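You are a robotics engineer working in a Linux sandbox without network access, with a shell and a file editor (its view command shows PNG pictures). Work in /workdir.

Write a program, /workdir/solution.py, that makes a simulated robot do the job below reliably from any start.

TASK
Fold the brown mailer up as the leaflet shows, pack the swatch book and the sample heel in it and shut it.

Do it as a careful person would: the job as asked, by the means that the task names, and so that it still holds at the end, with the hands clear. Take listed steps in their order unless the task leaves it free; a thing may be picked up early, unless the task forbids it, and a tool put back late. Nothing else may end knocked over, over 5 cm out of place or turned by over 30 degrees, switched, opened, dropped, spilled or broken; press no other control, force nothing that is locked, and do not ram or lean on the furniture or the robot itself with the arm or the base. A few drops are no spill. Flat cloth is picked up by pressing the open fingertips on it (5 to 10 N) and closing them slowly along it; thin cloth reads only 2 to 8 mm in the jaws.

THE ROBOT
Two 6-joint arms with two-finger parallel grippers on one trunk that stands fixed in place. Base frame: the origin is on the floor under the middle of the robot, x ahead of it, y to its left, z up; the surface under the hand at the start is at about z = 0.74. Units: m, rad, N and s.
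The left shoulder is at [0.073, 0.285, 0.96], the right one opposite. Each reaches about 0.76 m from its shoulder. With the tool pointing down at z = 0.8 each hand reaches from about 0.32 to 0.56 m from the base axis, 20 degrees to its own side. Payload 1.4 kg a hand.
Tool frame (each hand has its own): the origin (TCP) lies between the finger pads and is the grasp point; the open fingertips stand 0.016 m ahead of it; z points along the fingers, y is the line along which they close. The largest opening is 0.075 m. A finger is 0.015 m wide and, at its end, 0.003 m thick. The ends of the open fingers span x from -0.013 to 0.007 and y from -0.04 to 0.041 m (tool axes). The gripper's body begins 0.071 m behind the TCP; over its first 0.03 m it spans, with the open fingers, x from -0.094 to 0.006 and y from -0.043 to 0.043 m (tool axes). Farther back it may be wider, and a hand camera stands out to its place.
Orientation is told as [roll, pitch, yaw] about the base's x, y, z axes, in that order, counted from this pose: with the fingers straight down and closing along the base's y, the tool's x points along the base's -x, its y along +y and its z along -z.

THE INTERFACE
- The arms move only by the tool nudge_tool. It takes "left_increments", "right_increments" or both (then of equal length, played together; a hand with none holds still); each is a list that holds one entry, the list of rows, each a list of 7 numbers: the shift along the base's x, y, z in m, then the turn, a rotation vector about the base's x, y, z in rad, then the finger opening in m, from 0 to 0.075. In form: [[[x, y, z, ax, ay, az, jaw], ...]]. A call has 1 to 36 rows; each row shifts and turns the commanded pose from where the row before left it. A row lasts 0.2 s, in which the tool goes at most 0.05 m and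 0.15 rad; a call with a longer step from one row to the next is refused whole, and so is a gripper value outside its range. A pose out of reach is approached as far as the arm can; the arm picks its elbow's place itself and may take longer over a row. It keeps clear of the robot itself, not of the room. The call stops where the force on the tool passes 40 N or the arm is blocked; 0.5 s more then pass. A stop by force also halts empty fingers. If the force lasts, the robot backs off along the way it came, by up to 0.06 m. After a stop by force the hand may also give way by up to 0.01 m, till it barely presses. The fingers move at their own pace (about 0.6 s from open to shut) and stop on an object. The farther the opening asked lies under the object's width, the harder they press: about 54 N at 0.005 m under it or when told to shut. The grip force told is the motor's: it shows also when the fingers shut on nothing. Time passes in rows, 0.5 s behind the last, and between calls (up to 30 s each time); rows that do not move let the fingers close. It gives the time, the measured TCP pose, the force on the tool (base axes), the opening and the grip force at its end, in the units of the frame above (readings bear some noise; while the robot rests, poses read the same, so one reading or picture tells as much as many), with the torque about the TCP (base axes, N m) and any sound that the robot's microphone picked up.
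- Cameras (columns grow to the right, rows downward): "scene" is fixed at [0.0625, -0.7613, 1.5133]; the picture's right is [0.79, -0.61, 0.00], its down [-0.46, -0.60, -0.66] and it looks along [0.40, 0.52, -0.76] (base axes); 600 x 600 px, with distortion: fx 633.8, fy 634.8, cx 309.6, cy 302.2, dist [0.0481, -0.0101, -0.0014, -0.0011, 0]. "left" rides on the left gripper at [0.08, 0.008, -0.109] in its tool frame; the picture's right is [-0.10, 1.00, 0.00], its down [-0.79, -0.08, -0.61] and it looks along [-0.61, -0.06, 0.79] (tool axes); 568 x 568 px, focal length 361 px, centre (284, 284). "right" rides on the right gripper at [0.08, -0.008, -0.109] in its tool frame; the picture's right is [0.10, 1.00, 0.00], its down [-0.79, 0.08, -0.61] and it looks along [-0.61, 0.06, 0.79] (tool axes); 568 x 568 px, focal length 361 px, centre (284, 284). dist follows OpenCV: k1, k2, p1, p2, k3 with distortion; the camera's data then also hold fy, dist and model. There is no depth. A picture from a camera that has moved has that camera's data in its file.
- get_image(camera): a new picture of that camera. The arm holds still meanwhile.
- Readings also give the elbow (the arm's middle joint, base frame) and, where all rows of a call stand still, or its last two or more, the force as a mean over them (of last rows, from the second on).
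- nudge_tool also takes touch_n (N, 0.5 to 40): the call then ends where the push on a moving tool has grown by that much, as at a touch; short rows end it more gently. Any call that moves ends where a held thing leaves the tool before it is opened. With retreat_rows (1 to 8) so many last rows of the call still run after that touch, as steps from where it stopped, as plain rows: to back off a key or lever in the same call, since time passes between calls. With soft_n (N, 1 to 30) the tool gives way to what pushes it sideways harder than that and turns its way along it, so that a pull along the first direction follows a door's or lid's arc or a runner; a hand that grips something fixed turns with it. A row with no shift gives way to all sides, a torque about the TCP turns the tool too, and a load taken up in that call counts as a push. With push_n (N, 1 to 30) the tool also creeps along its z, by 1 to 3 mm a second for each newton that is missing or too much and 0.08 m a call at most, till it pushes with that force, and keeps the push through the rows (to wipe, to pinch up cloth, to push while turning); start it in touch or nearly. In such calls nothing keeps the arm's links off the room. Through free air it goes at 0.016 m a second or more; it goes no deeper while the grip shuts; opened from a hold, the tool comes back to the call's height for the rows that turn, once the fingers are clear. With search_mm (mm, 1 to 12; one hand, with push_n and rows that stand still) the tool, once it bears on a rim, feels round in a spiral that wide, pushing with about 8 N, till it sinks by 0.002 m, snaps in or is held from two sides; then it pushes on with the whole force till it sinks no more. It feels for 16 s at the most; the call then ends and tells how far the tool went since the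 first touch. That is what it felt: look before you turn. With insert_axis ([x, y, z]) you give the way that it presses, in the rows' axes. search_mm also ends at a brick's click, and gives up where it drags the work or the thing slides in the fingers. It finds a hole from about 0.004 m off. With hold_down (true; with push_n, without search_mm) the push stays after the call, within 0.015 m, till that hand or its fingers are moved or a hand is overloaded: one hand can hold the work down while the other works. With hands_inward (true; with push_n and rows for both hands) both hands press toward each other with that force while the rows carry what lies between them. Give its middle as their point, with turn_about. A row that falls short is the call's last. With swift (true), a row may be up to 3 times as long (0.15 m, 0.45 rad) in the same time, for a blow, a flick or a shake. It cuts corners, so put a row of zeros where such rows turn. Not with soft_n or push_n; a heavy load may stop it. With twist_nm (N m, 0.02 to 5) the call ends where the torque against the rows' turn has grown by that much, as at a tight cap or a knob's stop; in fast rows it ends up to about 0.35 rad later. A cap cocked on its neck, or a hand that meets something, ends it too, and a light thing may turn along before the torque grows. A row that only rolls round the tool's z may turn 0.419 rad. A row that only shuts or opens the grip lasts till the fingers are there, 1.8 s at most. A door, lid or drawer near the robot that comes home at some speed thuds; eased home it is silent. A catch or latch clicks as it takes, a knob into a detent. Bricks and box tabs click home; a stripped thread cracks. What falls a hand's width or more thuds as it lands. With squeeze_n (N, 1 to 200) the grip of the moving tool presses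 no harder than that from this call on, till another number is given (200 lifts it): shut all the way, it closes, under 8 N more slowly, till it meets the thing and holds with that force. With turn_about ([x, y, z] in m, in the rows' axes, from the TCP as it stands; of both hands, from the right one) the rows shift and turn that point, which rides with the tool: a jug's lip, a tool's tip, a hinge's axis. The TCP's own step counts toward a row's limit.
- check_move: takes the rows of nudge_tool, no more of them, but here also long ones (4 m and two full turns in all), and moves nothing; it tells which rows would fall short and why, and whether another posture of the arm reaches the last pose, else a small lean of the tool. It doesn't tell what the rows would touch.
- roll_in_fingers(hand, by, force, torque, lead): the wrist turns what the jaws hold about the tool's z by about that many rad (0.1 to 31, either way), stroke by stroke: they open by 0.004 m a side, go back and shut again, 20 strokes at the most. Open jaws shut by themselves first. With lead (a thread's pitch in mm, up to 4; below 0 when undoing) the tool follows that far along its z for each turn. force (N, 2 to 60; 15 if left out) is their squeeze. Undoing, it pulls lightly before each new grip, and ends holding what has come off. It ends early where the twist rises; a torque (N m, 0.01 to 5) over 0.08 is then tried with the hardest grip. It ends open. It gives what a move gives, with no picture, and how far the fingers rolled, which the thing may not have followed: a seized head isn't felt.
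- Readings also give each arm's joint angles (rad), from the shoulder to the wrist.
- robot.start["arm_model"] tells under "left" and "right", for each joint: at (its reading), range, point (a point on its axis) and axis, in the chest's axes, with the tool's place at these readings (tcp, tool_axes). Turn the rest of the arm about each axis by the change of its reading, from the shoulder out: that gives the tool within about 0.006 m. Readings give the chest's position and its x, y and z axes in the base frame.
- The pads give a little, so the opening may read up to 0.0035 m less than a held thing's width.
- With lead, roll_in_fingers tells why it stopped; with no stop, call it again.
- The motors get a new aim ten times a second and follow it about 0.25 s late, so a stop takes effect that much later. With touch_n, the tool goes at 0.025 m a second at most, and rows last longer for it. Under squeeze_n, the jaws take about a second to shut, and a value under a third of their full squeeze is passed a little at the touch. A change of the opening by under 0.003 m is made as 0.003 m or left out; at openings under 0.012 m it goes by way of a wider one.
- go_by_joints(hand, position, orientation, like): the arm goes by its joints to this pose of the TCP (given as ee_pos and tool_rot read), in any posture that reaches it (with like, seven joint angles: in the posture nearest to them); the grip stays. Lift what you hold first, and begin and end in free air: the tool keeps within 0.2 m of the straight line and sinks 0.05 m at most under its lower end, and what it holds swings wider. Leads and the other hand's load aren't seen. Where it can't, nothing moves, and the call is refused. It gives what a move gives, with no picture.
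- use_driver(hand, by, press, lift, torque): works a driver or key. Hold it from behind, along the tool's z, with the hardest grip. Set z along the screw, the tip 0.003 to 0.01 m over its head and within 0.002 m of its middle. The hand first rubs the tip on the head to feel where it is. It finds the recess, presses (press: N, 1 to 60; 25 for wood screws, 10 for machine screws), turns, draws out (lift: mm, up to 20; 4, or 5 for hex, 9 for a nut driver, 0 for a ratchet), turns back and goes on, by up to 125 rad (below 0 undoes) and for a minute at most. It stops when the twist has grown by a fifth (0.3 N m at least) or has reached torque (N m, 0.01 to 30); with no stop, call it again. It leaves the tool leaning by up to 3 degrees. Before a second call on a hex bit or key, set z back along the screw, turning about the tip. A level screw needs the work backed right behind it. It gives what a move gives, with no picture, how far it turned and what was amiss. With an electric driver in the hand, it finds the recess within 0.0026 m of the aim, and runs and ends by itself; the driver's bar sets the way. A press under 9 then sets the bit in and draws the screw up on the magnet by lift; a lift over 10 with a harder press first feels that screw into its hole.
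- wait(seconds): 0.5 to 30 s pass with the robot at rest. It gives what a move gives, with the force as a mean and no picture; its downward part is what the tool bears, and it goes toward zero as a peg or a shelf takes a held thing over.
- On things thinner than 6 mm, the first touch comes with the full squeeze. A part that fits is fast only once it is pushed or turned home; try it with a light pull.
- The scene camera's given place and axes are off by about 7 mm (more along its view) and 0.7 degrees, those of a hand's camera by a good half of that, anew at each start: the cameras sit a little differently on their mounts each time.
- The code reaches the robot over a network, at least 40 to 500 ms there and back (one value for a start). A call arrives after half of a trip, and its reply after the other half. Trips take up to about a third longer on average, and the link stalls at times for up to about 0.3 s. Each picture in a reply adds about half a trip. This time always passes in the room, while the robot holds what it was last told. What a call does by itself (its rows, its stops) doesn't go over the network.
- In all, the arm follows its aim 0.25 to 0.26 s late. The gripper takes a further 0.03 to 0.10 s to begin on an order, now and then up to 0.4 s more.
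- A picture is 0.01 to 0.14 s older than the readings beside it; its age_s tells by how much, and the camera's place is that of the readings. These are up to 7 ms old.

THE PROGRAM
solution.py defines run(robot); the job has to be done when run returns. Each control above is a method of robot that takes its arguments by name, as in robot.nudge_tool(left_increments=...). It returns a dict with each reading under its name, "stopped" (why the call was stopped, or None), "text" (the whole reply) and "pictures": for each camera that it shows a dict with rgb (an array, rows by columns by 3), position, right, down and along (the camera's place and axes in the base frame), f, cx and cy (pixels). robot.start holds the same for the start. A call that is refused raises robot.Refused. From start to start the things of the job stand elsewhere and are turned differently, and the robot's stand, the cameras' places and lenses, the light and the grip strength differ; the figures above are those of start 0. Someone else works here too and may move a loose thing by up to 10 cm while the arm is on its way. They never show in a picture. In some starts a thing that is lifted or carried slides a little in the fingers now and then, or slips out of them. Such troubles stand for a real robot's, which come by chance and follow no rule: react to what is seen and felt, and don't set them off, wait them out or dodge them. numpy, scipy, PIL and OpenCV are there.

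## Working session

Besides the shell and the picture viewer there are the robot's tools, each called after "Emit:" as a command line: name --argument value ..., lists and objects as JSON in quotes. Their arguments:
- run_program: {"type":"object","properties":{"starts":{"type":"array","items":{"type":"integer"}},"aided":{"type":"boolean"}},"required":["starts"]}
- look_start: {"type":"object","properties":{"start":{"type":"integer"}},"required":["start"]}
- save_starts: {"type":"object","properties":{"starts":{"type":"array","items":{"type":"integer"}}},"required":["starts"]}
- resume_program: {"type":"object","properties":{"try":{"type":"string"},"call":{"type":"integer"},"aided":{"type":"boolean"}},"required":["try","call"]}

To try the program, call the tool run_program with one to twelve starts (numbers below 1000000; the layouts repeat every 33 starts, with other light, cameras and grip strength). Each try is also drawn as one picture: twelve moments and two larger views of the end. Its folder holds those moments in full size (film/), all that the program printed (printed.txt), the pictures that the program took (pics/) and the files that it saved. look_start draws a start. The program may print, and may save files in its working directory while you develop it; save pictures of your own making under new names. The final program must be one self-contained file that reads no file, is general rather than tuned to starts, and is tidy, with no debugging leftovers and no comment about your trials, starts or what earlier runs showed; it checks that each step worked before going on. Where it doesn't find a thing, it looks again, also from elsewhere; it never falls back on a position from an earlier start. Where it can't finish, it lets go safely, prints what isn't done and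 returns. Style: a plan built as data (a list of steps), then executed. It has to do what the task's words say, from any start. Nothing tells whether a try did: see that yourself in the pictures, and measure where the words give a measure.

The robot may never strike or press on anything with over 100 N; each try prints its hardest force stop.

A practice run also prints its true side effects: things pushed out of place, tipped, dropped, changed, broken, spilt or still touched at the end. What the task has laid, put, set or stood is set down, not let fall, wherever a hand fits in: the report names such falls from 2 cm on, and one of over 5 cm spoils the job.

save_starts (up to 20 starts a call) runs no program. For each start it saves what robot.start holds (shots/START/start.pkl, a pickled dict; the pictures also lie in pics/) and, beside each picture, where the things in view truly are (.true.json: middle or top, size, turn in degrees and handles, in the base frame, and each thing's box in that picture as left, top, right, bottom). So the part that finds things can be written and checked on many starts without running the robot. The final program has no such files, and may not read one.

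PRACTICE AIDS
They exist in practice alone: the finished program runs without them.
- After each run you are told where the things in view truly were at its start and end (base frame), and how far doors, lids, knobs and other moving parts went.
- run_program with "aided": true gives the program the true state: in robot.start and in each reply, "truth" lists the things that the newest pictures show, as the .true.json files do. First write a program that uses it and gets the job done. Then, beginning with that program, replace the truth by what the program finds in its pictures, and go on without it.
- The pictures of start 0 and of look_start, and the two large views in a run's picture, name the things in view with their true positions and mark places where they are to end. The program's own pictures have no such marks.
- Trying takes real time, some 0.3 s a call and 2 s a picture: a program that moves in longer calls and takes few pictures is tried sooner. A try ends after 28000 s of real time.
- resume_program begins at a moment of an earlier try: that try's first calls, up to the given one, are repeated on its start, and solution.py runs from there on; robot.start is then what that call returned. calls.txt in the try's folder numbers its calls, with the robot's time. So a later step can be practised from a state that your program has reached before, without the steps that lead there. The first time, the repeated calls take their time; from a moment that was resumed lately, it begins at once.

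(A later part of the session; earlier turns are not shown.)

```bash
cd /workdir; ls -R runs/003_start0; cat runs/003_start0/printed.txt | cut -c1-600; cat runs/003_start0/calls.txt | cut -c1-200
```

```text
runs/003_start0:
calls.txt
film
film.png
pics
printed.txt
solution.py

runs/003_start0/film:
00_0s.png
01_6s.png
02_6s.png
03_12s.png
04_17s.png
05_23s.png
06_23s.png
07_28s.png
08_34s.png
09_34s.png
10_34s.png
11_35s.png

runs/003_start0/pics:
000_left.json
000_left.png
000_right.json
000_right.png
000_scene.json
000_scene.png
031_right.json
031_right.png
035_scene.json
035_scene.png
/workdir/runs/003_start0 ['.link', 'solution.py', 'printed.txt', 'pics'] 3.13.15 (main, Aug  5 2026, 12:25:43) [GCC 15.3.0] ['Refused', '__class__', '__copy__', '__deepcopy__', '__delattr__', '__dict__', '__dir__', '__doc__', '__eq__', '__firstlineno__', '__format__', '__ge__', '__getattr__', '__getattribute__', '__getstate__', '__gt__', '__hash__', '__init__', '__init_subclass__', '__le__', '__lt__', '__module__', '__ne__', '__new__', '__reduce__', '__reduce_ex__', '__repr__', '__setattr__', '__sizeof__', '__static_attributes__', '__str__', '__subclasshook__', '__weakref__', '_answer', '_n', 
[{"name": "brown mailer", "centre": [0.33, -0.109, 0.741], "size": [0.206, 0.128, 0.003], "yaw": -84.0, "tilt": 0, "foot_top_z": [0.74, 0.743]}, {"name": "swatch book", "centre": [0.415, 0.182, 0.748], "size": [0.1, 0.044, 0.017], "yaw": -70.0, "tilt": 0, "foot_top_z": [0.74, 0.757]}, {"name": "brow
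--- still keys ['stopped', 'text', 'clock', 'left_ee_pos', 'left_tool_rot', 'left_force', 'left_mean force', 'left_wrist_torque', 'left_finger_gap', 'left_finger_force', 'left_joint angles', 'left_elbow', 'right_ee_pos', 'right_tool_rot', 'right_force', 'right_mean force', 'right_wrist_torque', 'right_finger_gap', 'right_finger_force', 'right_joint angles', 'right_elbow', "right joints allow a turn about the tool's z of", 'chest position', 'chest axes', 'truth', 'pictures'] pics []
clock: 1.4
left_ee_pos: [0.2746, -0.0009, 0.953]
left_tool_rot: [-0.009, -0.01, -0.004]
left_force: [0.6, 0.2, 0.2]
left_mean force: [0.12, 0.11, -0.07]
left_wrist_torque: [0.0, -0.01, 0.01]
left_finger_gap: 0.0749
left_finger_force: 0.1
left_joint angles: [0.862, 0.48, 0.0, 1.333, 1.316, 1.573, 0.859]
left_elbow: [0.1521, 0.1919, 1.1941]
right_ee_pos: [0.3237, -0.2928, 1.0133]
right_tool_rot: [0.004, 0.0, -0.002]
right_force: [1.0, -0.5, 0.1]
right_mean force: [0.17, -0.1, 0.22]
right_wrist_torque: [-0.02, -0.02, 0.0]
right_finger_gap: 0.0749
right_finger_force: 0.0
right_joint angles: [0.021, 0.141, 0.0, 1.541, 1.459, 1.567, 0.023]
right_elbow: [0.1169, -0.2989, 1.221]
right joints allow a turn about the tool's z of: [2.094, -2.094]
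chest position: [-0.0001, -0.0001, 0.96]
chest axes: [[1.0, 0.0, 0.0], [0.0, 1.0, 0.0], [0.0, 0.0, 1.0]]
--- still keys ['stopped', 'text', 'clock', 'left_ee_pos', 'left_tool_rot', 'left_force', 'left_mean force', 'left_wrist_torque', 'left_finger_gap', 'left_finger_force', 'left_joint angles', 'left_elbow', 'right_ee_pos', 'right_tool_rot', 'right_force', 'right_mean force', 'right_wrist_torque', 'right_finger_gap', 'right_finger_force', 'right_joint angles', 'right_elbow', "right joints allow a turn about the tool's z of", 'chest position', 'chest axes', 'truth', 'pictures'] pics []
clock: 2.9
left_ee_pos: [0.2746, -0.0009, 0.953]
left_tool_rot: [-0.009, -0.01, -0.004]
left_force: [-0.5, -0.3, -0.7]
left_mean force: [-0.06, 0.06, 0.14]
left_wrist_torque: [0.02, -0.01, 0.02]
left_finger_gap: 0.0749
left_finger_force: 0.0
left_joint angles: [0.862, 0.48, 0.0, 1.333, 1.316, 1.573, 0.859]
left_elbow: [0.1521, 0.1919, 1.1941]
right_ee_pos: [0.3237, -0.2928, 1.0133]
right_tool_rot: [0.004, 0.0, -0.002]
right_force: [0.2, -1.2, -0.6]
right_mean force: [0.38, 0.06, 0.16]
right_wrist_torque: [0.0, 0.01, 0.01]
right_finger_gap: 0.0749
right_finger_force: 0.0
right_joint angles: [0.021, 0.141, 0.0, 1.541, 1.459, 1.567, 0.023]
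right_elbow: [0.1169, -0.2989, 1.221]
right joints allow a turn about the tool's z of: [2.094, -2.094]
chest position: [-0.0001, -0.0001, 0.96]
chest axes: [[1.0, 0.0, 0.0], [0.0, 1.0, 0.0], [0.0, 0.0, 1.0]]
--- move keys ['stopped', 'text', 'clock', 'left_ee_pos', 'left_tool_rot', 'left_force', 'left_wrist_torque', 'left_finger_gap', 'left_finger_force', 'left_joint angles', 'left_elbow', 'right_ee_pos', 'right_tool_rot', 'right_force', 'right_wrist_torque', 'right_finger_gap', 'right_finger_force', 'right_joint angles', 'right_elbow', "right joints allow a turn about the tool's z of", 'chest position', 'chest axes', 'truth', 'pictures'] pics []
clock: 4.8
left_ee_pos: [0.2748, -0.0008, 0.953]
left_tool_rot: [-0.009, -0.01, -0.004]
left_force: [-0.2, 0.8, 0.2]
left_wrist_torque: [-0.01, -0.02, 0.02]
left_finger_gap: 0.0749
left_finger_force: 0.1
left_joint angles: [0.862, 0.48, 0.0, 1.333, 1.316, 1.573, 0.859]
left_elbow: [0.1521, 0.1919, 1.1941]
right_ee_pos: [0.4208, -0.2915, 0.9125]
right_tool_rot: [0.004, 0.002, -0.002]
right_force: [-1.5, 0.4, 0.4]
right_wrist_torque: [-0.02, 0.02, 0.04]
right_finger_gap: 0.0749
right_finger_force: 0.1
right_joint angles: [0.019, 0.538, 0.0, 1.408, 1.197, 1.567, 0.021]
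right_elbow: [0.2151, -0.297, 1.187]
right joints allow a turn about the tool's z of: [2.094, -2.094]
chest position: [-0.0001, -0.0001, 0.96]
chest axes: [[1.0, 0.0, 0.0], [0.0, 1.0, 0.0], [0.0, 0.0, 1.0]]
6.3 [0.4218, -0.2912, 0.9134] [0.004, -0.002, -0.002] [-1.2, 0.4, 0.5]
7.9 [0.4218, -0.2912, 0.9134] [0.004, -0.002, -0.002] [-1.0, 0.4, -0.2]
9.4 [0.4218, -0.2912, 0.9134] [0.004, -0.002, -0.002] [-1.7, 0.5, 0.5]
10.5 [0.4234, -0.2912, 0.9157] [0.003, -0.005, -0.002] [-1.3, 0.1, -1.0]
11.8 [0.4231, -0.2913, 0.9171] [0.003, -0.005, -0.002] [0.4, 0.6, -0.1]
12.8 [0.4232, -0.2911, 0.9196] [0.003, -0.003, -0.002] [-1.5, 0.4, -1.1]
14.0 [0.4229, -0.291, 0.9209] [0.004, -0.002, 0.0] [-3.1, 0.5, -0.3]
15.1 [0.4236, -0.2908, 0.9232] [0.004, -0.003, 0.0] [-3.3, -0.1, -1.8]
16.2 [0.4233, -0.2907, 0.9243] [0.004, -0.002, 0.0] [-2.1, -1.6, -1.2]
17.3 [0.4245, -0.2902, 0.9258] [0.004, -0.005, 0.0] [-0.4, 0.5, 0.3]
18.4 [0.4245, -0.2892, 0.926] [0.004, -0.007, 0.0] [0.7, -0.6, -0.1]
19.5 [0.4244, -0.2881, 0.9259] [0.004, -0.005, 0.002] [0.2, 0.0, -1.2]
20.7 [0.4247, -0.2858, 0.9259] [0.004, -0.005, 0.002] [0.1, 0.1, -0.5]
21.8 [0.4237, -0.285, 0.9259] [0.004, -0.003, 0.002] [-1.3, -0.8, 0.5]
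22.9 [0.4235, -0.2819, 0.9259] [0.003, -0.002, 0.0] [-0.5, -0.8, -0.8]
24.0 [0.4247, -0.2827, 0.9256] [0.003, -0.003, 0.0] [-1.3, -0.3, -0.5]
25.1 [0.4245, -0.284, 0.9255] [0.003, -0.003, -0.002] [-0.7, 0.6, 0.6]
26.3 [0.4242, -0.2862, 0.9259] [0.003, -0.002, -0.002] [-0.6, 0.0, -0.4]
27.4 [0.4246, -0.2889, 0.9257] [0.003, -0.003, -0.002] [0.5, -0.2, 0.8]
28.5 [0.4244, -0.2905, 0.9259] [0.003, -0.002, -0.002] [-0.1, 1.1, -1.4]
29.6 [0.4245, -0.2914, 0.9257] [0.003, -0.002, -0.002] [-0.8, 0.5, -1.3]
--- check keys ['stopped', 'text', 'right hand would fall short', 'truth', 'pictures'] pics []
right hand would fall short: row 1 (row 1: joint 4 at its end (1 is at the shoulder); short by 0.427 m and 0.0 rad; no clear posture reaches the last pose from here)
--- img keys ['stopped', 'text', 'taken', 'truth', 'pictures'] pics ['right']
taken
[{"name": "brown mailer", "centre": [0.33, -0.109, 0.741], "size": [0.206, 0.128, 0.003], "yaw": -84.0, "tilt": 0, "foot_top_z": [0.74, 0.743]}, {"name": "swatch book", "centre": [0.415, 0.182, 0.748], "size": [0.1, 0.044, 0.017], "yaw": -70.0, "tilt": 0, "foot_top_z": [0.74, 0.757]}, {"name": "brown mailer inside", "top": [0.334, -0.109, 0.743], "size": [0.162, 0.101], "yaw": -84.0}, {"name": "sample heel", "centre": [0.379, -0.516, 0.748], "size": [0.064, 0.056, 0.017], "yaw": 25.0, "tilt": 0, "foot_top_z": [0.74, 0.757]}, {"name": "brown mailer right back ear", "centre": [0.438, -0.227, 0.7
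--- wait keys ['stopped', 'text', 'clock', 'left_ee_pos', 'left_tool_rot', 'left_force', 'left_mean force', 'left_wrist_torque', 'left_finger_gap', 'left_finger_force', 'left_joint angles', 'left_elbow', 'right_ee_pos', 'right_tool_rot', 'right_force', 'right_mean force', 'right_wrist_torque', 'right_finger_gap', 'right_finger_force', 'right_joint angles', 'right_elbow', 'chest position', 'chest axes', 'truth', 'pictures'] pics []
clock: 32.0
left_ee_pos: [0.2747, -0.0009, 0.953]
left_tool_rot: [-0.009, -0.01, -0.004]
left_force: [0.3, 0.0, -0.1]
left_mean force: [0.06, -0.19, -0.26]
left_wrist_torque: [0.02, 0.01, -0.03]
left_finger_gap: 0.0749
left_finger_force: 0.1
left_joint angles: [0.862, 0.48, 0.0, 1.333, 1.316, 1.573, 0.859]
left_elbow: [0.1521, 0.1919, 1.1941]
right_ee_pos: [0.4245, -0.2913, 0.9257]
right_tool_rot: [0.003, -0.003, -0.002]
right_force: [-0.4, 0.5, -0.1]
right_mean force: [-0.32, 0.08, 0.03]
right_wrist_torque: [-0.02, 0.0, -0.03]
right_finger_gap: 0.0749
right_finger_force: 0.1
right_joint angles: [0.019, 0.543, 0.0, 1.346, 1.25, 1.567, 0.021]
right_elbow: [0.2161, -0.2971, 1.186]
chest position: [-0.0001, -0.0001, 0.96]
chest axes: [[1.0, 0.0, 0.0], [0.0, 1.0, 0.0], [0.0, 0.0, 1.0]]
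--- gbj keys ['stopped', 'text', 'clock', 'left_ee_pos', 'left_tool_rot', 'left_force', 'left_wrist_torque', 'left_finger_gap', 'left_finger_force', 'left_joint angles', 'left_elbow', 'right_ee_pos', 'right_tool_rot', 'right_force', 'right_wrist_torque', 'right_finger_gap', 'right_finger_force', 'right_joint angles', 'right_elbow', 'chest position', 'chest axes', 'truth', 'pictures'] pics []
clock: 33.7
left_ee_pos: [0.3024, 0.3017, 0.9995]
left_tool_rot: [0.014, -0.007, -0.002]
left_force: [1.3, -0.1, 0.1]
left_wrist_torque: [0.05, -0.01, 0.03]
left_finger_gap: 0.0749
left_finger_force: 0.1
left_joint angles: [0.003, 0.051, 0.0, 1.696, 1.389, 1.585, 0.002]
left_elbow: [0.0929, 0.2999, 1.224]
right_ee_pos: [0.4247, -0.2918, 0.9259]
right_tool_rot: [0.003, -0.003, -0.002]
right_force: [1.8, 0.8, 0.8]
right_wrist_torque: [-0.04, 0.02, -0.01]
right_finger_gap: 0.0749
right_finger_force: 0.0
right_joint angles: [0.019, 0.543, 0.0, 1.346, 1.248, 1.567, 0.019]
right_elbow: [0.2161, -0.2971, 1.186]
chest position: [-0.0001, -0.0001, 0.96]
chest axes: [[1.0, 0.0001, 0.0], [-0.0001, 1.0, 0.0], [0.0, 0.0, 1.0]]
--- img keys ['stopped', 'text', 'taken', 'truth', 'pictures'] pics ['scene']
taken
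[{"name": "brown mailer", "centre": [0.33, -0.109, 0.741], "size": [0.206, 0.128, 0.003], "yaw": -84.0, "tilt": 0, "foot_top_z": [0.74, 0.743]}, {"name": "swatch book", "centre": [0.415, 0.182, 0.748], "size": [0.1, 0.044, 0.017], "yaw": -70.0, "tilt": 0, "foot_top_z": [0.74, 0.757]}, {"name": "brown mailer inside", "top": [0.334, -0.109, 0.743], "size": [0.162, 0.101], "yaw": -84.0}, {"name": "sample heel", "centre": [0.379, -0.516, 0.748], "size": [0.064, 0.056, 0.017], "yaw": 25.0, "tilt": 0, "foot_top_z": [0.74, 0.757]}, {"name": "brown mailer right back ear", "centre": [0.438, -0.227, 0.7
1 1.4 s nudge_tool
2 2.9 s nudge_tool
3 4.8 s nudge_tool
4 6.3 s nudge_tool
5 7.9 s nudge_tool
6 9.4 s nudge_tool
7 10.5 s nudge_tool
8 11.8 s nudge_tool
9 12.8 s nudge_tool
10 14.0 s nudge_tool
11 15.1 s nudge_tool
12 16.2 s nudge_tool
13 17.3 s nudge_tool
14 18.4 s nudge_tool
15 19.5 s nudge_tool
16 20.7 s nudge_tool
17 21.8 s nudge_tool
18 22.9 s nudge_tool
19 24.0 s nudge_tool
20 25.1 s nudge_tool
21 26.3 s nudge_tool
22 27.4 s nudge_tool
23 28.5 s nudge_tool
24 29.6 s nudge_tool
25 30.0 s check_move
26 30.4 s get_image
27 32.0 s wait
28 33.7 s go_by_joints
29 34.2 s get_image
```

View /workdir/runs/003_start0/film.png

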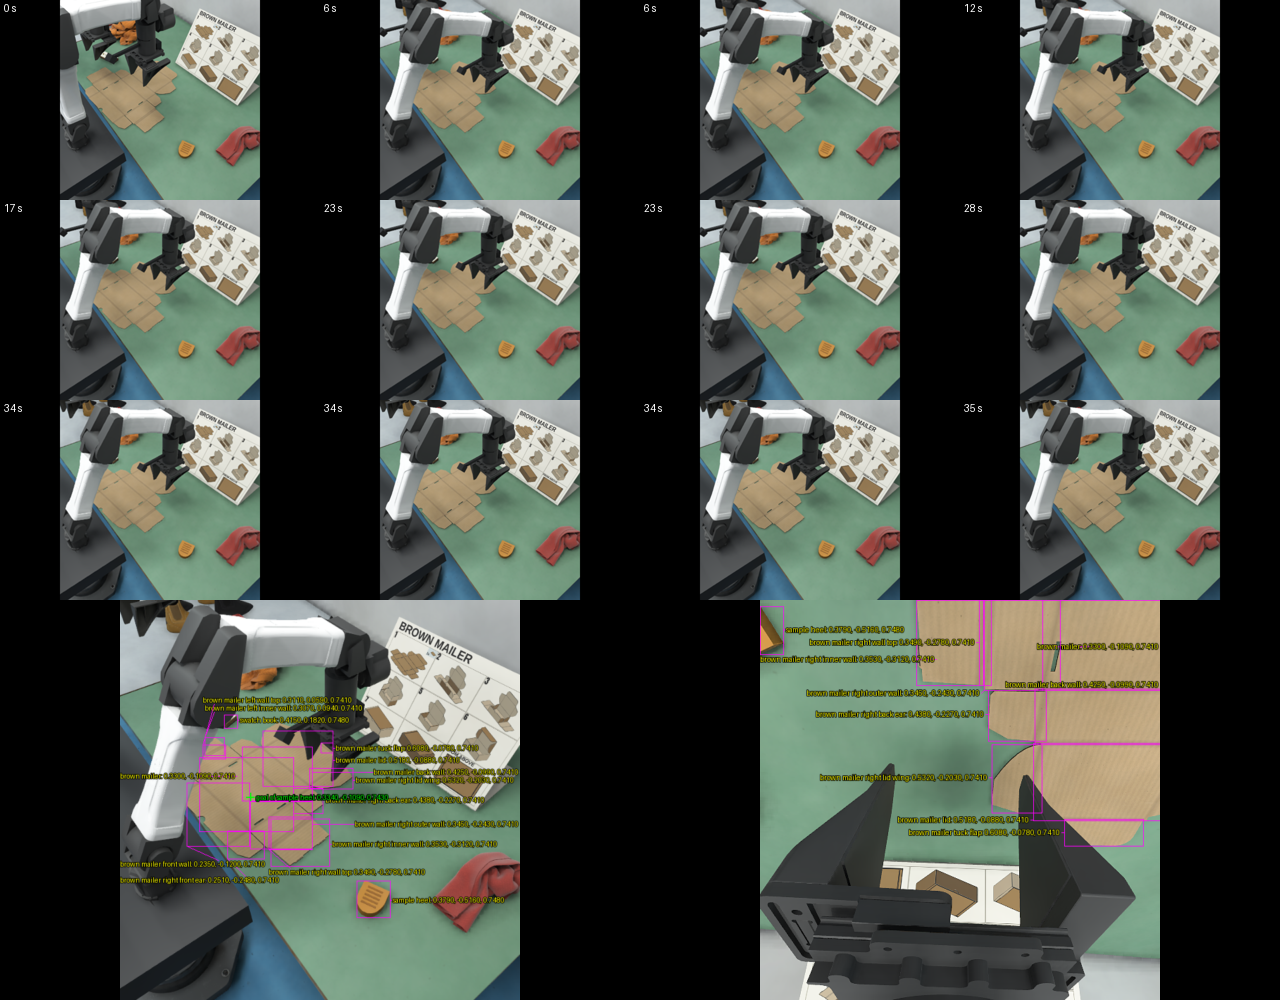

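```bash
mkdir -p /workdir/dev && cd /workdir/dev && cat > kin.py <<'EOF'
import numpy as np
from scipy.spatial.transform import Rotation as Rot

R_DOWN = np.diag([-1.0, 1.0, -1.0])
def rot(v):
    return Rot.from_rotvec(np.asarray(v, float)).as_matrix()
def rotvec(R):
    return Rot.from_matrix(R).as_rotvec()
def from_rpy(rpy):
    return Rot.from_euler('xyz', rpy).as_matrix() @ R_DOWN
def to_rpy(R):
    return Rot.from_matrix(R @ R_DOWN).as_euler('xyz')
def unit(v):
    v = np.asarray(v, float); return v / np.linalg.norm(v)
def frame(z, x):
    """tool axes with z along the fingers and x (camera side) as near as possible to the given one"""
    z = unit(z); x = unit(np.asarray(x, float) - z * np.dot(x, z))
    return np.stack([x, np.cross(z, x), z], 1)
def axis_rot(a, t):
    K = np.array([[0, -a[2], a[1]], [a[2], 0, -a[0]], [-a[1], a[0], 0]])
    return np.eye(3) + np.sin(t) * K + (1 - np.cos(t)) * (K @ K)

class Chain:
    USED = [0, 1, 3, 4, 5, 6]
    def __init__(s, m, chest=(0, 0, 0.96)):
        u = s.USED
        s.q0 = np.array(m['at'])[u]; s.lim = np.array(m['range'])[u]
        s.pt = np.array(m['point'])[u] + chest
        s.ax = np.array([unit(m['axis'][i]) for i in u])
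        s.p0 = np.array(m['tcp']) + chest
        U, _, V = np.linalg.svd(np.array(m['tool_axes']).T); s.R0 = U @ V
    def fk(s, q, full=False):
        R = np.eye(3); t = np.zeros(3); P = []; A = []
        for i in range(6):
            P.append(R @ s.pt[i] + t); A.append(R @ s.ax[i])
            Ri = axis_rot(s.ax[i], q[i] - s.q0[i])
            t = t + R @ (s.pt[i] - Ri @ s.pt[i]); R = R @ Ri
        p = R @ s.p0 + t; Rt = R @ s.R0
        return (p, Rt, np.array(P), np.array(A)) if full else (p, Rt)
    def jac(s, q):
        p, R, P, A = s.fk(q, True)
        return p, R, np.vstack([np.cross(A, p - P).T, A.T])
    def ik(s, p, R, q, n=60):
        q = np.array(q, float)
        for _ in range(n):
            pc, Rc, J = s.jac(q)
            e = np.r_[p - pc, rotvec(R @ Rc.T)]
            W = np.array([1, 1, 1, .2, .2, .2]); e = e * W; J = J * W[:, None]
            err = np.linalg.norm(e)
            if err < 1e-5: break
            dq = np.linalg.solve(J.T @ J + 1e-5 * np.eye(6), J.T @ e)
            dq *= min(1, 0.4 / np.abs(dq).max())
            q = np.clip(q + dq, s.lim[:, 0], s.lim[:, 1])
        return q, err
    def margin(s, q):
        return np.minimum(q - s.lim[:, 0], s.lim[:, 1] - q).min()
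EOF
cat > t1.py <<'EOF'
from kin import *
import pickle
np.set_printoptions(precision=4,suppress=True)
for st in [0,5,14]:
  s=pickle.load(open(f'../shots/{st}/start.pkl','rb'))
  print(s['chest position'], s['left_ee_pos'], s['right_ee_pos'])
  for h in ['left','right']:
    c=Chain(s['arm_model'][h],np.array(s['chest position']))
    p,R,P,A=c.fk(np.array([0,0,np.pi/2,np.pi/2,np.pi/2,0]),True)
    if st==0: print(h,p,'\n',R,'\n',P,'\n',A)
    else: print(p,P[0])
EOF
python3 t1.py
```

```text
[-0.0001, -0.0001, 0.96] [0.2746, -0.0008, 0.953] [0.3237, -0.2926, 1.0133]
left [0.2809 0.2999 1.0437] 
 [[-1.      0.      0.0001]
 [ 0.      1.     -0.0001]
 [-0.0001 -0.0001 -1.    ]] 
 [[0.0599 0.2999 0.9191]
 [0.0799 0.2999 0.96  ]
 [0.0799 0.2999 1.224 ]
 [0.3248 0.2999 1.284 ]
 [0.3644 0.2998 1.21  ]
 [0.3249 0.2999 1.1747]] 
 [[ 0.      0.     -1.    ]
 [ 0.      1.      0.    ]
 [ 0.      1.     -0.    ]
 [ 0.      1.     -0.    ]
 [ 1.     -0.      0.0001]
 [-0.      0.0001  1.    ]]
right [ 0.2809 -0.3001  1.0436] 
 [[-1.      0.0001 -0.0001]
 [ 0.0001  1.      0.0001]
 [ 0.0001  0.0001 -1.    ]] 
 [[ 0.0599 -0.3001  0.9191]
 [ 0.0799 -0.3     0.96  ]
 [ 0.0799 -0.3001  1.224 ]
 [ 0.3249 -0.3     1.284 ]
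 [ 0.3644 -0.3001  1.21  ]
 [ 0.3249 -0.3     1.1747]] 
 [[ 0.      0.      1.    ]
 [-0.      1.      0.    ]
 [-0.      1.      0.    ]
 [-0.      1.     -0.    ]
 [-1.     -0.      0.    ]
 [-0.0001  0.0001 -1.    ]]
[0.0, 0.0001, 0.96] [0.3266, 0.0746, 0.9523] [0.3197, -0.2323, 0.9927]
[0.281  0.3001 1.0437] [0.06   0.3001 0.9191]
[ 0.281  -0.2999  1.0437] [ 0.06   -0.2999  0.9191]
[-0.0001, -0.0001, 0.96] [0.2995, 0.1572, 0.9828] [0.3312, -0.5272, 0.952]
[0.2809 0.2999 1.0437] [0.0599 0.2999 0.9191]
[ 0.2809 -0.3001  1.0437] [ 0.0599 -0.3001  0.9191]
```

```bash
cd /workdir/dev && cat > rig.py <<'EOF'
import numpy as np, json, pickle
from kin import *
np.set_printoptions(precision=4, suppress=True, linewidth=200)

class Hand:
    def __init__(s, name, start, model):
        s.name = name; s.side = 1 if name == 'left' else -1
        s.chain = Chain(model, np.array([0, 0, 0.96]))
        s.read(start); s.sync(); s.jaw = min(0.075, round(s.gap + 0.0004, 3))
    def read(s, r):
        n = s.name
        if n + '_ee_pos' not in r: return
        s.p = np.array(r[n + '_ee_pos']); s.R = from_rpy(r[n + '_tool_rot'])
        s.q = np.array(r[n + '_joint angles'])[Chain.USED]
        s.f = np.array(r.get(n + '_mean force', r[n + '_force'])); s.gap = r[n + '_finger_gap']; s.grip = r[n + '_finger_force']
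    def sync(s):
        s.cp, s.cR = s.p.copy(), s.R.copy()

class Rig:
    def __init__(s, robot):
        s.robot = robot; st = robot.start
        model = st.get('arm_model') or pickle.load(open('/workdir/shots/0/start.pkl', 'rb'))['arm_model']
        if 'left_ee_pos' not in st: st = robot.wait(seconds=0.5)
        s.L = Hand('left', st, model['left']); s.R = Hand('right', st, model['right'])
        s.truth = {}; s.take(st); s.n = 0; s.shots = []
    def take(s, r):
        s.L.read(r); s.R.read(r); s.last = r
        for t in r.get('truth', []) or []: s.truth[t['name'].replace('brown mailer ', '')] = t
    def move(s, paths, v=0.035, w=0.13, hold=0, **opt):
        """paths: {hand: [(p, R, jaw), ...]}, equally long; None keeps the last value."""
        hands = list(paths); n = max(len(paths[h]) for h in hands)
        cur = {h: (h.cp, h.cR, h.jaw) for h in hands}; rows = {h: [] for h in hands}; poses = {h: [] for h in hands}
        for i in range(n):
            tgt = {}
            for h in hands:
                t = paths[h][min(i, len(paths[h]) - 1)]; t = tuple(t) + (None,) * (3 - len(t))
                tgt[h] = tuple(c if x is None else x for x, c in zip(t, cur[h]))
            d = {h: (np.array(tgt[h][0]) - cur[h][0], rotvec(tgt[h][1] @ cur[h][1].T)) for h in hands}
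            k = max(1, *[int(np.ceil(max(np.linalg.norm(d[h][0]) / v, np.linalg.norm(d[h][1]) / w))) for h in hands])
            for h in hands:
                for j in range(1, k + 1):
                    jaw = cur[h][2] + (tgt[h][2] - cur[h][2]) * j / k
                    rows[h].append([*(d[h][0] / k), *(d[h][1] / k), float(np.clip(jaw, 0, 0.075))])
                    poses[h].append((cur[h][0] + d[h][0] * j / k, rot(d[h][1] * j / k) @ cur[h][1], jaw))
                cur[h] = (np.array(tgt[h][0], float), tgt[h][1], tgt[h][2])
        for h in hands:
            rows[h] += [[0] * 6 + [rows[h][-1][6]]] * hold; poses[h] += [poses[h][-1]] * hold
        N = len(rows[hands[0]])
        for a in range(0, N, 36):
            r = s.robot.nudge_tool(**{h.name + '_increments': [[[float(x) for x in row] for row in rows[h][a:a + 36]]] for h in hands}, **opt)
            s.take(r); s.n += 1
            for h in hands: h.cp, h.cR, h.jaw = poses[h][min(N, a + 36) - 1]
            if r['stopped']:
                print('   stopped:', r['stopped'])
                for h in hands: h.sync()
                return r
            extra = [k for k in r if 'short' in k or 'sound' in k or 'heard' in k]
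            for k in extra: print('   note:', k, r[k])
        return r
    def go(s, h, p=None, R=None, jaw=None, **k):
        return s.move({h: [(p, R, jaw)]}, **k)
    def joints(s, h, p, R, like=None):
        kw = {} if like is None else dict(like=[like[0], like[1], 0, *like[2:]])
        r = s.robot.go_by_joints(hand=h.name, position=[float(x) for x in p], orientation=[float(x) for x in to_rpy(R)], **kw)
        s.take(r); s.n += 1; h.cp, h.cR = np.array(p, float), R
        if r['stopped']: print('   stopped:', r['stopped']); h.sync()
        return r
    def pic(s, cam):
        r = s.robot.get_image(camera=cam); s.take(r); s.n += 1
        p = r['pictures'][cam]
        s.shots.append(dict(cam=cam, pic=p, truth=r.get('truth'), **{h.name: (h.p, h.R, h.q, h.gap) for h in (s.L, s.R)}))
        return p
    def dump(s):
        pickle.dump(s.shots, open('shots.pkl', 'wb'))
    def say(s, tag, *hands):
        print(tag, *['| %s p %s err %s rot %.1f f %s gap %.4f' % (h.name[0], h.p, ((h.p - h.cp) * 1000).round(1), np.degrees(np.linalg.norm(rotvec(h.R @ h.cR.T))), h.f.round(1), h.gap) for h in hands])
    def angles(s):
        return ' '.join('%s=%.0f' % (''.join(w[0] for w in k.split()) + k[-1], t['now']) for k, t in s.truth.items() if 'now' in t and abs(t['now']) > 0.9)

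CAM_P = np.array([0.08, 0, -0.109]); CAM_Z = unit([-0.61, 0, 0.79])
def look_pose(eye, at, up):
    """TCP pose that puts the hand camera at eye, looking at a point; up = where the tool's x side goes"""
    z = unit(np.array(at, float) - eye); C = frame(z, up); Ct = frame(CAM_Z, [1, 0, 0])
    R = C @ Ct.T
    return np.array(eye) - R @ CAM_P, R
EOF
cat > e1.py <<'EOF'
from rig import *
def run(robot):
    g = Rig(robot); L, R = g.L, g.R
    g.move({L: [([0.3, 0.32, 1.0], R_DOWN)], R: [([0.3, -0.35, 1.0], R_DOWN)]})
    g.pic('scene')
    # top views of the blank with the right hand
    for eye, at in [([0.25,-0.25,1.08],[0.3,-0.2,0.74]), ([0.3,-0.12,1.15],[0.42,-0.1,0.74]), ([0.42,-0.15,1.10],[0.56,-0.1,0.74]),([0.42,-0.2,0.95],[0.54,-0.2,0.74]),([0.3,-0.28,0.95],[0.4,-0.28,0.74]),([0.22,-0.22,0.95],[0.3,-0.22,0.74])]:
        p, Rr = look_pose(np.array(eye), at, [-1, 0, 0])
        q, e = R.chain.ik(p, Rr, R.q); print(p, e, q)
        if e < 1e-3:
            g.go(R, p, Rr, hold=2); g.say('view', R); g.pic('right')
    # the right gripper seen by the left camera
    P = np.array([0.36, -0.12, 0.92])
    g.go(R, P, R_DOWN)
    p, Rr = look_pose(np.array([0.33, 0.2, 0.98]), P + [0.02, 0, -0.03], [0, 0, 1])
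    q, e = L.chain.ik(p, Rr, [0.8, 0.3, 1.3, 0.5, 1.57, 0]); print(p, e, q)
    try: g.joints(L, p, Rr)
    except robot.Refused as ex: print(ex)
    g.say('obs', L)
    for yaw in [0, 0.7, 1.4, 2.1]:
        for jaw in [0.075, 0.0]:
            g.go(R, P + np.array([0.044, 0, 0]) - rot([0, 0, yaw]) @ np.array([0.044, 0, 0]), rot([0, 0, yaw]) @ R_DOWN, jaw, hold=4); g.say('show', R); g.pic('left')
            if yaw == 0: g.pic('right')
    g.dump()
EOF
cat > /workdir/use.sh <<'EOF'
#!/bin/bash
cat > /workdir/solution.py <<EOT
import sys; sys.path.insert(0, '/workdir/dev')
from $1 import run
EOT
EOF
chmod +x /workdir/use.sh; /workdir/use.sh e1
```

```text
(no output)
```

Emit:
run_program --starts '[0]' --aided true

```text
start 0: the program ran to its end; ended at 41 s after 28 calls; force stops 0; side effects: none; picture: runs/004_start0/film.png
truly, at the start (base frame, m): brown mailer middle [0.33, -0.109, 0.741], turned -84.0 degrees; swatch book middle [0.415, 0.182, 0.748], turned -70.0 degrees; brown mailer inside top [0.334, -0.109, 0.743], turned -84.0 degrees; sample heel middle [0.379, -0.516, 0.748], turned 25.0 degrees; brown mailer left outer wall middle [0.315, 0.025, 0.741], turned to 0.0 degrees (shut 90.0, open 0.0); brown mailer left wall top middle [0.311, 0.059, 0.741], turned to 0.0 degrees (shut 90.0, open 0.0); brown mailer left front ear middle [0.222, 0.008, 0.741], turned to -0.0 degrees (shut 90.0, open 0.0); brown mailer left inner wall middle [0.307, 0.094, 0.741], turned to 0.0 degrees (shut 90.0, open 0.0); brown mailer left back ear middle [0.409, 0.029, 0.741], turned to 0.0 degrees (shut 90.0, open 0.0); brown mailer front wall middle [0.235, -0.12, 0.741], turned to 0.0 degrees (shut 90.0, open 0.0); brown mailer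 right wall top middle [0.349, -0.278, 0.741], turned to 0.0 degrees (shut 90.0, open 0.0); brown mailer right inner wall middle [0.353, -0.312, 0.741], turned to 0.0 degrees (shut 90.0, open 0.0); brown mailer back wall middle [0.425, -0.099, 0.741], turned to -0.0 degrees (shut 90.0, open 0.0); brown mailer right outer wall middle [0.345, -0.243, 0.741], turned to 0.0 degrees (shut 90.0, open 0.0); brown mailer right front ear middle [0.251, -0.248, 0.741], turned to -0.0 degrees (shut 90.0, open 0.0); brown mailer right back ear middle [0.438, -0.227, 0.741], turned to 0.0 degrees (shut 90.0, open 0.0)
truly, at the end (base frame, m): brown mailer middle [0.33, -0.109, 0.741], turned -84.0 degrees; swatch book middle [0.415, 0.182, 0.748], turned -70.0 degrees; brown mailer inside top [0.334, -0.109, 0.743], turned -84.0 degrees; sample heel middle [0.379, -0.516, 0.748], turned 25.0 degrees; brown mailer back wall middle [0.425, -0.099, 0.741], turned to -0.0 degrees (shut 90.0, open 0.0); brown mailer right back ear middle [0.438, -0.227, 0.741], turned to 0.0 degrees (shut 90.0, open 0.0); brown mailer right lid wing middle [0.532, -0.203, 0.741], turned to 0.0 degrees (shut 90.0, open 0.0); brown mailer lid middle [0.518, -0.088, 0.741], turned to 0.0 degrees (shut 90.0, open 0.0); brown mailer right outer wall middle [0.345, -0.243, 0.741], turned to 0.0 degrees (shut 90.0, open 0.0); brown mailer right wall top middle [0.349, -0.278, 0.741], turned to 0.0 degrees (shut 90.0, open 0.0); brown mailer right inner wall middle [0.353, -0.312, 0.741], turned to 0.0 degrees (shut 90.0, open 0.0); brown mailer left back ear middle [0.409, 0.029, 0.741], turned to 0.0 degrees (shut 90.0, open 0.0); brown mailer front wall middle [0.235, -0.12, 0.741], turned to 0.0 degrees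 (shut 90.0, open 0.0); brown mailer tuck flap middle [0.608, -0.078, 0.741], turned to -0.0 degrees (shut 90.0, open 0.0); brown mailer right front ear middle [0.251, -0.248, 0.741], turned to -0.0 degrees (shut 90.0, open 0.0); brown mailer left lid wing middle [0.507, 0.027, 0.741], turned to 0.0 degrees (shut 90.0, open 0.0)
truly, parts that move: brown mailer left outer wall turns from 90 (shut) to 0 (open) degrees: 0 at the start, 0 to 0 on the way, 0 at the end; brown mailer left wall top turns from 90 (shut) to 0 (open) degrees: 0 at the start, 0 to 0 on the way, 0 at the end; brown mailer left front ear turns from 90 (shut) to 0 (open) degrees: -0 at the start, -0 to -0 on the way, -0 at the end; brown mailer left inner wall turns from 90 (shut) to 0 (open) degrees: 0 at the start, 0 to 0 on the way, 0 at the end; brown mailer left back ear turns from 90 (shut) to 0 (open) degrees: 0 at the start, 0 to 0 on the way, 0 at the end; brown mailer front wall turns from 90 (shut) to 0 (open) degrees: 0 at the start, 0 to 0 on the way, 0 at the end; brown mailer right wall top turns from 90 (shut) to 0 (open) degrees: 0 at the start, 0 to 0 on the way, 0 at the end; brown mailer right inner wall turns from 90 (shut) to 0 (open) degrees: 0 at the start, 0 to 0 on the way, 0 at the end
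[ 0.2662 -0.2305  0.9472] 0.004059141232904515 [0.1568 0.3998 1.6876 1.5359 1.3677 0.0668]
[ 0.3348 -0.1136  1.0195] 0.2109058125906215 [0.4448 1.0252 0.0349 1.5359 1.3712 0.4045]
[ 0.4655 -0.1325  0.9739] 0.11920117992761585 [0.2887 1.1438 0.1466 1.5359 1.3608 0.2452]
[ 0.4842 -0.2     0.831 ] 1.7113214847655337e-07 [0.201  1.1306 0.718  1.4286 1.5434 0.199 ]
view | r p [ 0.483  -0.2     0.8312] err [-1.2  0.   0.2] rot 0.6 f [-2.5 -0.6 -0.5] gap 0.0749
[ 0.3551 -0.28    0.8265] 1.135334558604619e-08 [0.0534 0.6058 1.7229 1.0256 1.5596 0.0522]
view | r p [ 0.3545 -0.278   0.8258] err [-0.6  2.  -0.7] rot 0.8 f [ 1.4  0.3 -0.3] gap 0.0749
[ 0.265  -0.22    0.8225] 1.0118667097250708e-06 [0.2645 0.4346 2.0603 0.9305 1.4952 0.2536]
view | r p [ 0.2644 -0.2199  0.8226] err [-0.6  0.1  0.1] rot 0.3 f [ 0.6  0.2 -0.2] gap 0.0749
[0.3502 0.0705 0.947 ] 0.2999185021844723 [-0.0211  1.6694  3.0543 -1.5359  0.0349  2.0595]
it found no way there; nothing moved
obs | l p [0.2998 0.3239 0.9986] err [-0.2  3.9 -1.4] rot 0.8 f [-0.3 -1.  -0.4] gap 0.0749
show | r p [ 0.3587 -0.1207  0.9185] err [-1.3 -0.7 -1.5] rot 0.6 f [-0.8 -0.6 -0.3] gap 0.0749
show | r p [ 0.3588 -0.1208  0.9186] err [-1.2 -0.8 -1.4] rot 0.4 f [ 0.2 -0.2 -0.2] gap 0.0000
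show | r p [ 0.37   -0.1479  0.9178] err [-0.3  0.4 -2.2] rot 0.6 f [1.2 0.7 0.1] gap 0.0749
show | r p [ 0.3701 -0.1477  0.9181] err [-0.2  0.6 -1.9] rot 0.3 f [ 0.3  0.1 -0.2] gap 0.0000
show | r p [ 0.3966 -0.1634  0.9187] err [ 0.1 -0.  -1.3] rot 0.5 f [1.1 0.8 0.1] gap 0.0749
show | r p [ 0.3964 -0.1636  0.9191] err [-0.1 -0.2 -0.9] rot 0.4 f [0.  0.  0.1] gap 0.0000
show | r p [ 0.4261 -0.1569  0.9195] err [-0.1  1.1 -0.5] rot 0.5 f [ 0.2 -0.1 -0.3] gap 0.0749
show | r p [ 0.4263 -0.1568  0.9196] err [ 0.1  1.2 -0.4] rot 0.3 f [ 0.2 -0.1 -0. ] gap 0.0000
```

```bash
cd /workdir; cat > dev/mont.py <<'EOF'
import sys,glob
from PIL import Image, ImageDraw
def mont(files, out, cols=4, size=400):
    rows=(len(files)+cols-1)//cols
    W=Image.new('RGB',(cols*size,rows*size))
    for i,f in enumerate(files):
        im=Image.open(f).convert('RGB').resize((size,size),Image.LANCZOS); ImageDraw.Draw(im).text((3,3),f.split('/')[-1][:-4],fill=(255,0,0))
        W.paste(im,((i%cols)*size,(i//cols)*size))
    W.save(out)
if __name__=='__main__':
    cols=int(sys.argv[1]); size=int(sys.argv[2])
    mont(sys.argv[3:],'/workdir/pics/m.png',cols,size)
EOF
ls runs/004_start0/pics/*.png; python3 dev/mont.py 3 568 $(ls runs/004_start0/pics/*right.png | tail -n +2) runs/004_start0/film/08*
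```

```text
runs/004_start0/pics/000_left.png
runs/004_start0/pics/000_right.png
runs/004_start0/pics/000_scene.png
runs/004_start0/pics/002_scene.png
runs/004_start0/pics/004_right.png
runs/004_start0/pics/007_right.png
runs/004_start0/pics/009_right.png
runs/004_start0/pics/014_left.png
runs/004_start0/pics/015_right.png
runs/004_start0/pics/018_left.png
runs/004_start0/pics/019_right.png
runs/004_start0/pics/021_left.png
runs/004_start0/pics/024_left.png
runs/004_start0/pics/026_left.png
runs/004_start0/pics/029_left.png
runs/004_start0/pics/031_left.png
runs/004_start0/pics/034_left.png
```

View /workdir/pics/m.png

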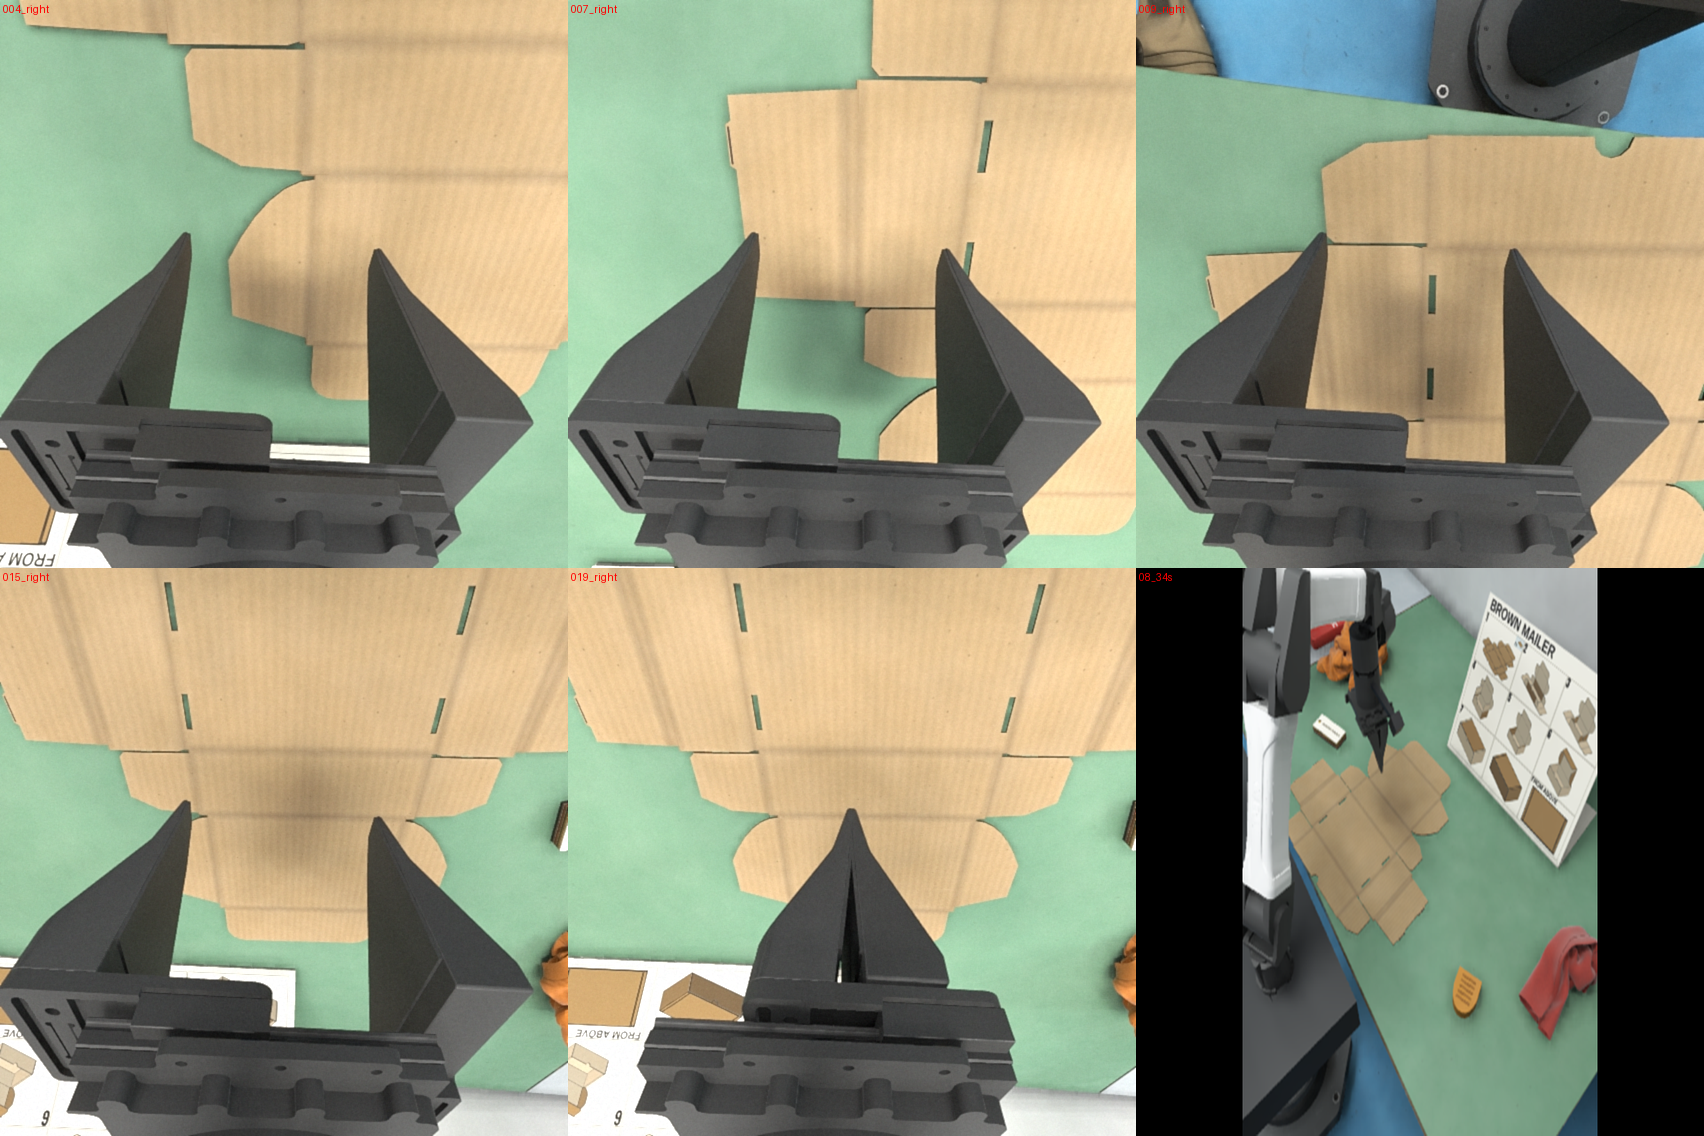

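```bash
cd /workdir/dev && cat > t2.py <<'EOF'
from rig import *
s=pickle.load(open(f'../shots/0/start.pkl','rb'))
cl=Chain(s['arm_model']['left']); cr=Chain(s['arm_model']['right'])
P=np.array([0.40,-0.12,0.95])
for eye in ([0.40,0.2,0.98],[0.40,0.2,1.05],[0.35,0.2,1.0],[0.3,0.2,1.0],[0.3,0.15,0.95],[0.25,0.15,0.95]):
  for dz in (0,-0.08):
   for a in range(0,360,45):
    at=P+[0.02,0,0.06+dz]
    up=[np.cos(np.radians(a)),0,np.sin(np.radians(a))]
    p,R=look_pose(np.array(eye),at,up)
    for q0 in ([0.8,0.3,1.3,0.5,1.57,0],[0,0.3,1.5,1,1.0,0],[0,0.3,1.5,1,2.0,0]):
        q,e=cl.ik(p,R,q0)
        if e<1e-3: print(eye,dz,a,p,q,round(cl.margin(q),2)); break
EOF
python3 t2.py
```

```text
[0.4, 0.2, 0.98] 0 0 [0.4117 0.0659 0.9926] [ 0.5854  0.266   2.7618 -1.5297  1.3081 -1.4901] 0.01
[0.4, 0.2, 0.98] 0 270 [0.4084 0.0654 0.9893] [ 0.3327  0.2034  1.7663  0.6254  0.6764 -0.9084] 0.64
[0.4, 0.2, 0.98] 0 315 [0.4107 0.0656 0.9903] [ 0.4753 -0.1284  2.4119 -0.2902  1.0582 -1.0689] 0.64
[0.4, 0.2, 0.98] -0.08 0 [0.4116 0.0669 0.9592] [ 0.5842  0.2377  2.7588 -1.3053  1.3114 -1.7044] 0.23
[0.4, 0.2, 0.98] -0.08 270 [0.4083 0.0672 0.9559] [ 0.4134  0.2915  1.6711  0.7695  0.913  -0.9534] 0.77
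[0.4, 0.2, 0.98] -0.08 315 [0.4107 0.0672 0.9569] [ 0.5452 -0.0602  2.3371 -0.0887  1.2253 -1.2358] 0.72
[0.4, 0.2, 1.05] 0 0 [0.4117 0.0663 1.0333] [ 0.5849 -0.1113  2.6626 -0.8838  1.3095 -1.678 ] 0.38
[0.4, 0.2, 1.05] 0 270 [0.4083 0.0665 1.03  ] [ 0.404   0.2768  1.4075  1.0318  0.8843 -0.9502] 0.5
[0.4, 0.2, 1.05] 0 315 [0.4107 0.0666 1.031 ] [ 0.5371 -0.1586  2.1295  0.1959  1.2036 -1.2168] 0.84
[0.4, 0.2, 1.05] -0.08 0 [0.4112 0.0738 1.0027] [ 0.5765 -0.1241  2.6499 -0.6789  1.3343 -1.8784] 0.18
[0.4, 0.2, 1.05] -0.08 270 [0.4078 0.0748 0.9995] [ 0.47    0.3627  1.3378  1.1362  1.0996 -0.9646] 0.4
[0.4, 0.2, 1.05] -0.08 315 [0.4103 0.0746 1.0005] [ 0.5944 -0.0959  2.1029  0.3082  1.3723 -1.3571] 0.7
[0.35, 0.2, 1.0] 0 0 [0.3821 0.0687 1.0041] [ 0.7602  0.0682  2.8287 -1.3462  1.6334 -1.5481] 0.19
[0.35, 0.2, 1.0] 0 225 [0.3766 0.0675 1.0018] [ 0.2694  0.5188  1.3691  1.2641  0.424  -0.7049] 0.27
[0.35, 0.2, 1.0] 0 270 [0.3789 0.0679 1.0008] [ 0.4022  0.0184  1.9203  0.5287  0.8498 -0.6904] 0.81
[0.35, 0.2, 1.0] 0 315 [0.3811 0.0684 1.0018] [ 0.6207 -0.2753  2.4353 -0.1504  1.3456 -0.9755] 0.62
[0.35, 0.2, 1.0] -0.08 0 [0.3815 0.0715 0.9719] [ 0.755   0.081   2.8345 -1.2059  1.6341 -1.7274] 0.22
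[0.35, 0.2, 1.0] -0.08 225 [0.3759 0.0709 0.9694] [ 0.3192  0.5676  1.3259  1.2749  0.6408 -0.6022] 0.26
[0.35, 0.2, 1.0] -0.08 270 [0.3781 0.0715 0.9685] [ 0.4772  0.1329  1.8082  0.7048  1.0503 -0.7436] 0.83
[0.35, 0.2, 1.0] -0.08 315 [0.3805 0.0718 0.9695] [ 0.6846 -0.1841  2.3731  0.0008  1.4907 -1.1056] 0.68
[0.3, 0.2, 1.0] 0 0 [0.3505 0.0746 1.0039] [ 0.9476  0.0153  2.8806 -1.3429  1.9641 -1.5511] 0.17
[0.3, 0.2, 1.0] 0 225 [0.3453 0.0726 1.0016] [ 0.2723  0.2224  1.786   0.8219  0.4577 -0.3672] 0.42
[0.3, 0.2, 1.0] 0 270 [0.3475 0.0734 1.0007] [ 0.4643 -0.1662  2.1135  0.4043  0.9884 -0.499 ] 0.94
[0.3, 0.2, 1.0] 0 315 [0.3496 0.0742 1.0015] [ 0.763  -0.388   2.4988 -0.1011  1.5962 -0.8373] 0.56
[0.3, 0.2, 1.0] -0.08 0 [0.3496 0.0771 0.9731] [ 0.9428  0.0652  2.8969 -1.2679  1.9594 -1.7069] 0.16
[0.3, 0.2, 1.0] -0.08 180 [0.3434 0.0749 0.9726] [ 0.2179  0.6634  1.5423  1.3647  0.2261 -0.3726] 0.17
[0.3, 0.2, 1.0] -0.08 225 [0.3443 0.0757 0.9705] [ 0.327   0.299   1.7049  0.9449  0.6652 -0.3671] 0.59
[0.3, 0.2, 1.0] -0.08 270 [0.3463 0.0766 0.9696] [ 0.5321 -0.0343  1.9966  0.589   1.148  -0.5496] 0.95
[0.3, 0.2, 1.0] -0.08 315 [0.3485 0.0773 0.9706] [ 0.8183 -0.2768  2.4366  0.0318  1.7117 -0.9348] 0.62
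[0.3, 0.15, 0.95] 0 225 [0.3518 0.0276 0.9746] [0.352  0.2162 2.092  0.0039 0.3995 0.1089] 0.36
[0.3, 0.15, 0.95] 0 270 [0.3541 0.0284 0.9737] [ 0.5652 -0.1152  2.3255 -0.1057  1.0505 -0.2858] 0.73
[0.3, 0.15, 0.95] 0 315 [0.356  0.0294 0.9745] [ 0.8681 -0.1659  2.5815 -0.5409  1.7107 -0.6901] 0.47
[0.3, 0.15, 0.95] -0.08 180 [0.3518 0.0254 0.9408] [ 0.3198  0.572   2.0348 -0.2961  0.1067  0.8514] 0.07
[0.3, 0.15, 0.95] -0.08 225 [0.3527 0.026  0.9384] [ 0.4146  0.3048  1.9151  0.4068  0.6243 -0.0813] 0.59
[0.3, 0.15, 0.95] -0.08 270 [0.3547 0.027  0.9376] [ 0.6283  0.0344  2.142   0.1915  1.1869 -0.3662] 0.91
[0.3, 0.15, 0.95] -0.08 315 [0.3568 0.0278 0.9385] [ 0.9104 -0.049   2.4547 -0.2992  1.7975 -0.7758] 0.6
[0.25, 0.15, 0.95] 0 225 [0.3191 0.036  0.9726] [ 0.385  -0.0002  2.3714 -0.2323  0.5643  0.2941] 0.53
[0.25, 0.15, 0.95] 0 270 [0.3211 0.0371 0.9717] [ 0.6755 -0.2797  2.4646 -0.1191  1.2752 -0.156 ] 0.59
[0.25, 0.15, 0.95] 0 315 [0.3228 0.0383 0.9724] [ 1.0141 -0.2534  2.6096 -0.4242  1.9621 -0.5526] 0.44
[0.25, 0.15, 0.95] -0.08 180 [0.3191 0.0341 0.9414] [ 0.3181  0.4703  2.3883 -0.9634  0.2328  1.2618] 0.2
[0.25, 0.15, 0.95] -0.08 225 [0.32   0.0349 0.939 ] [0.451  0.0777 2.2103 0.1525 0.7505 0.1217] 0.72
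[0.25, 0.15, 0.95] -0.08 270 [0.3218 0.036  0.9383] [ 0.7148 -0.1172  2.2982  0.1318  1.3512 -0.1972] 0.76
[0.25, 0.15, 0.95] -0.08 315 [0.3236 0.0371 0.9391] [ 1.0353 -0.117   2.4824 -0.1992  2.0077 -0.5907] 0.57
```

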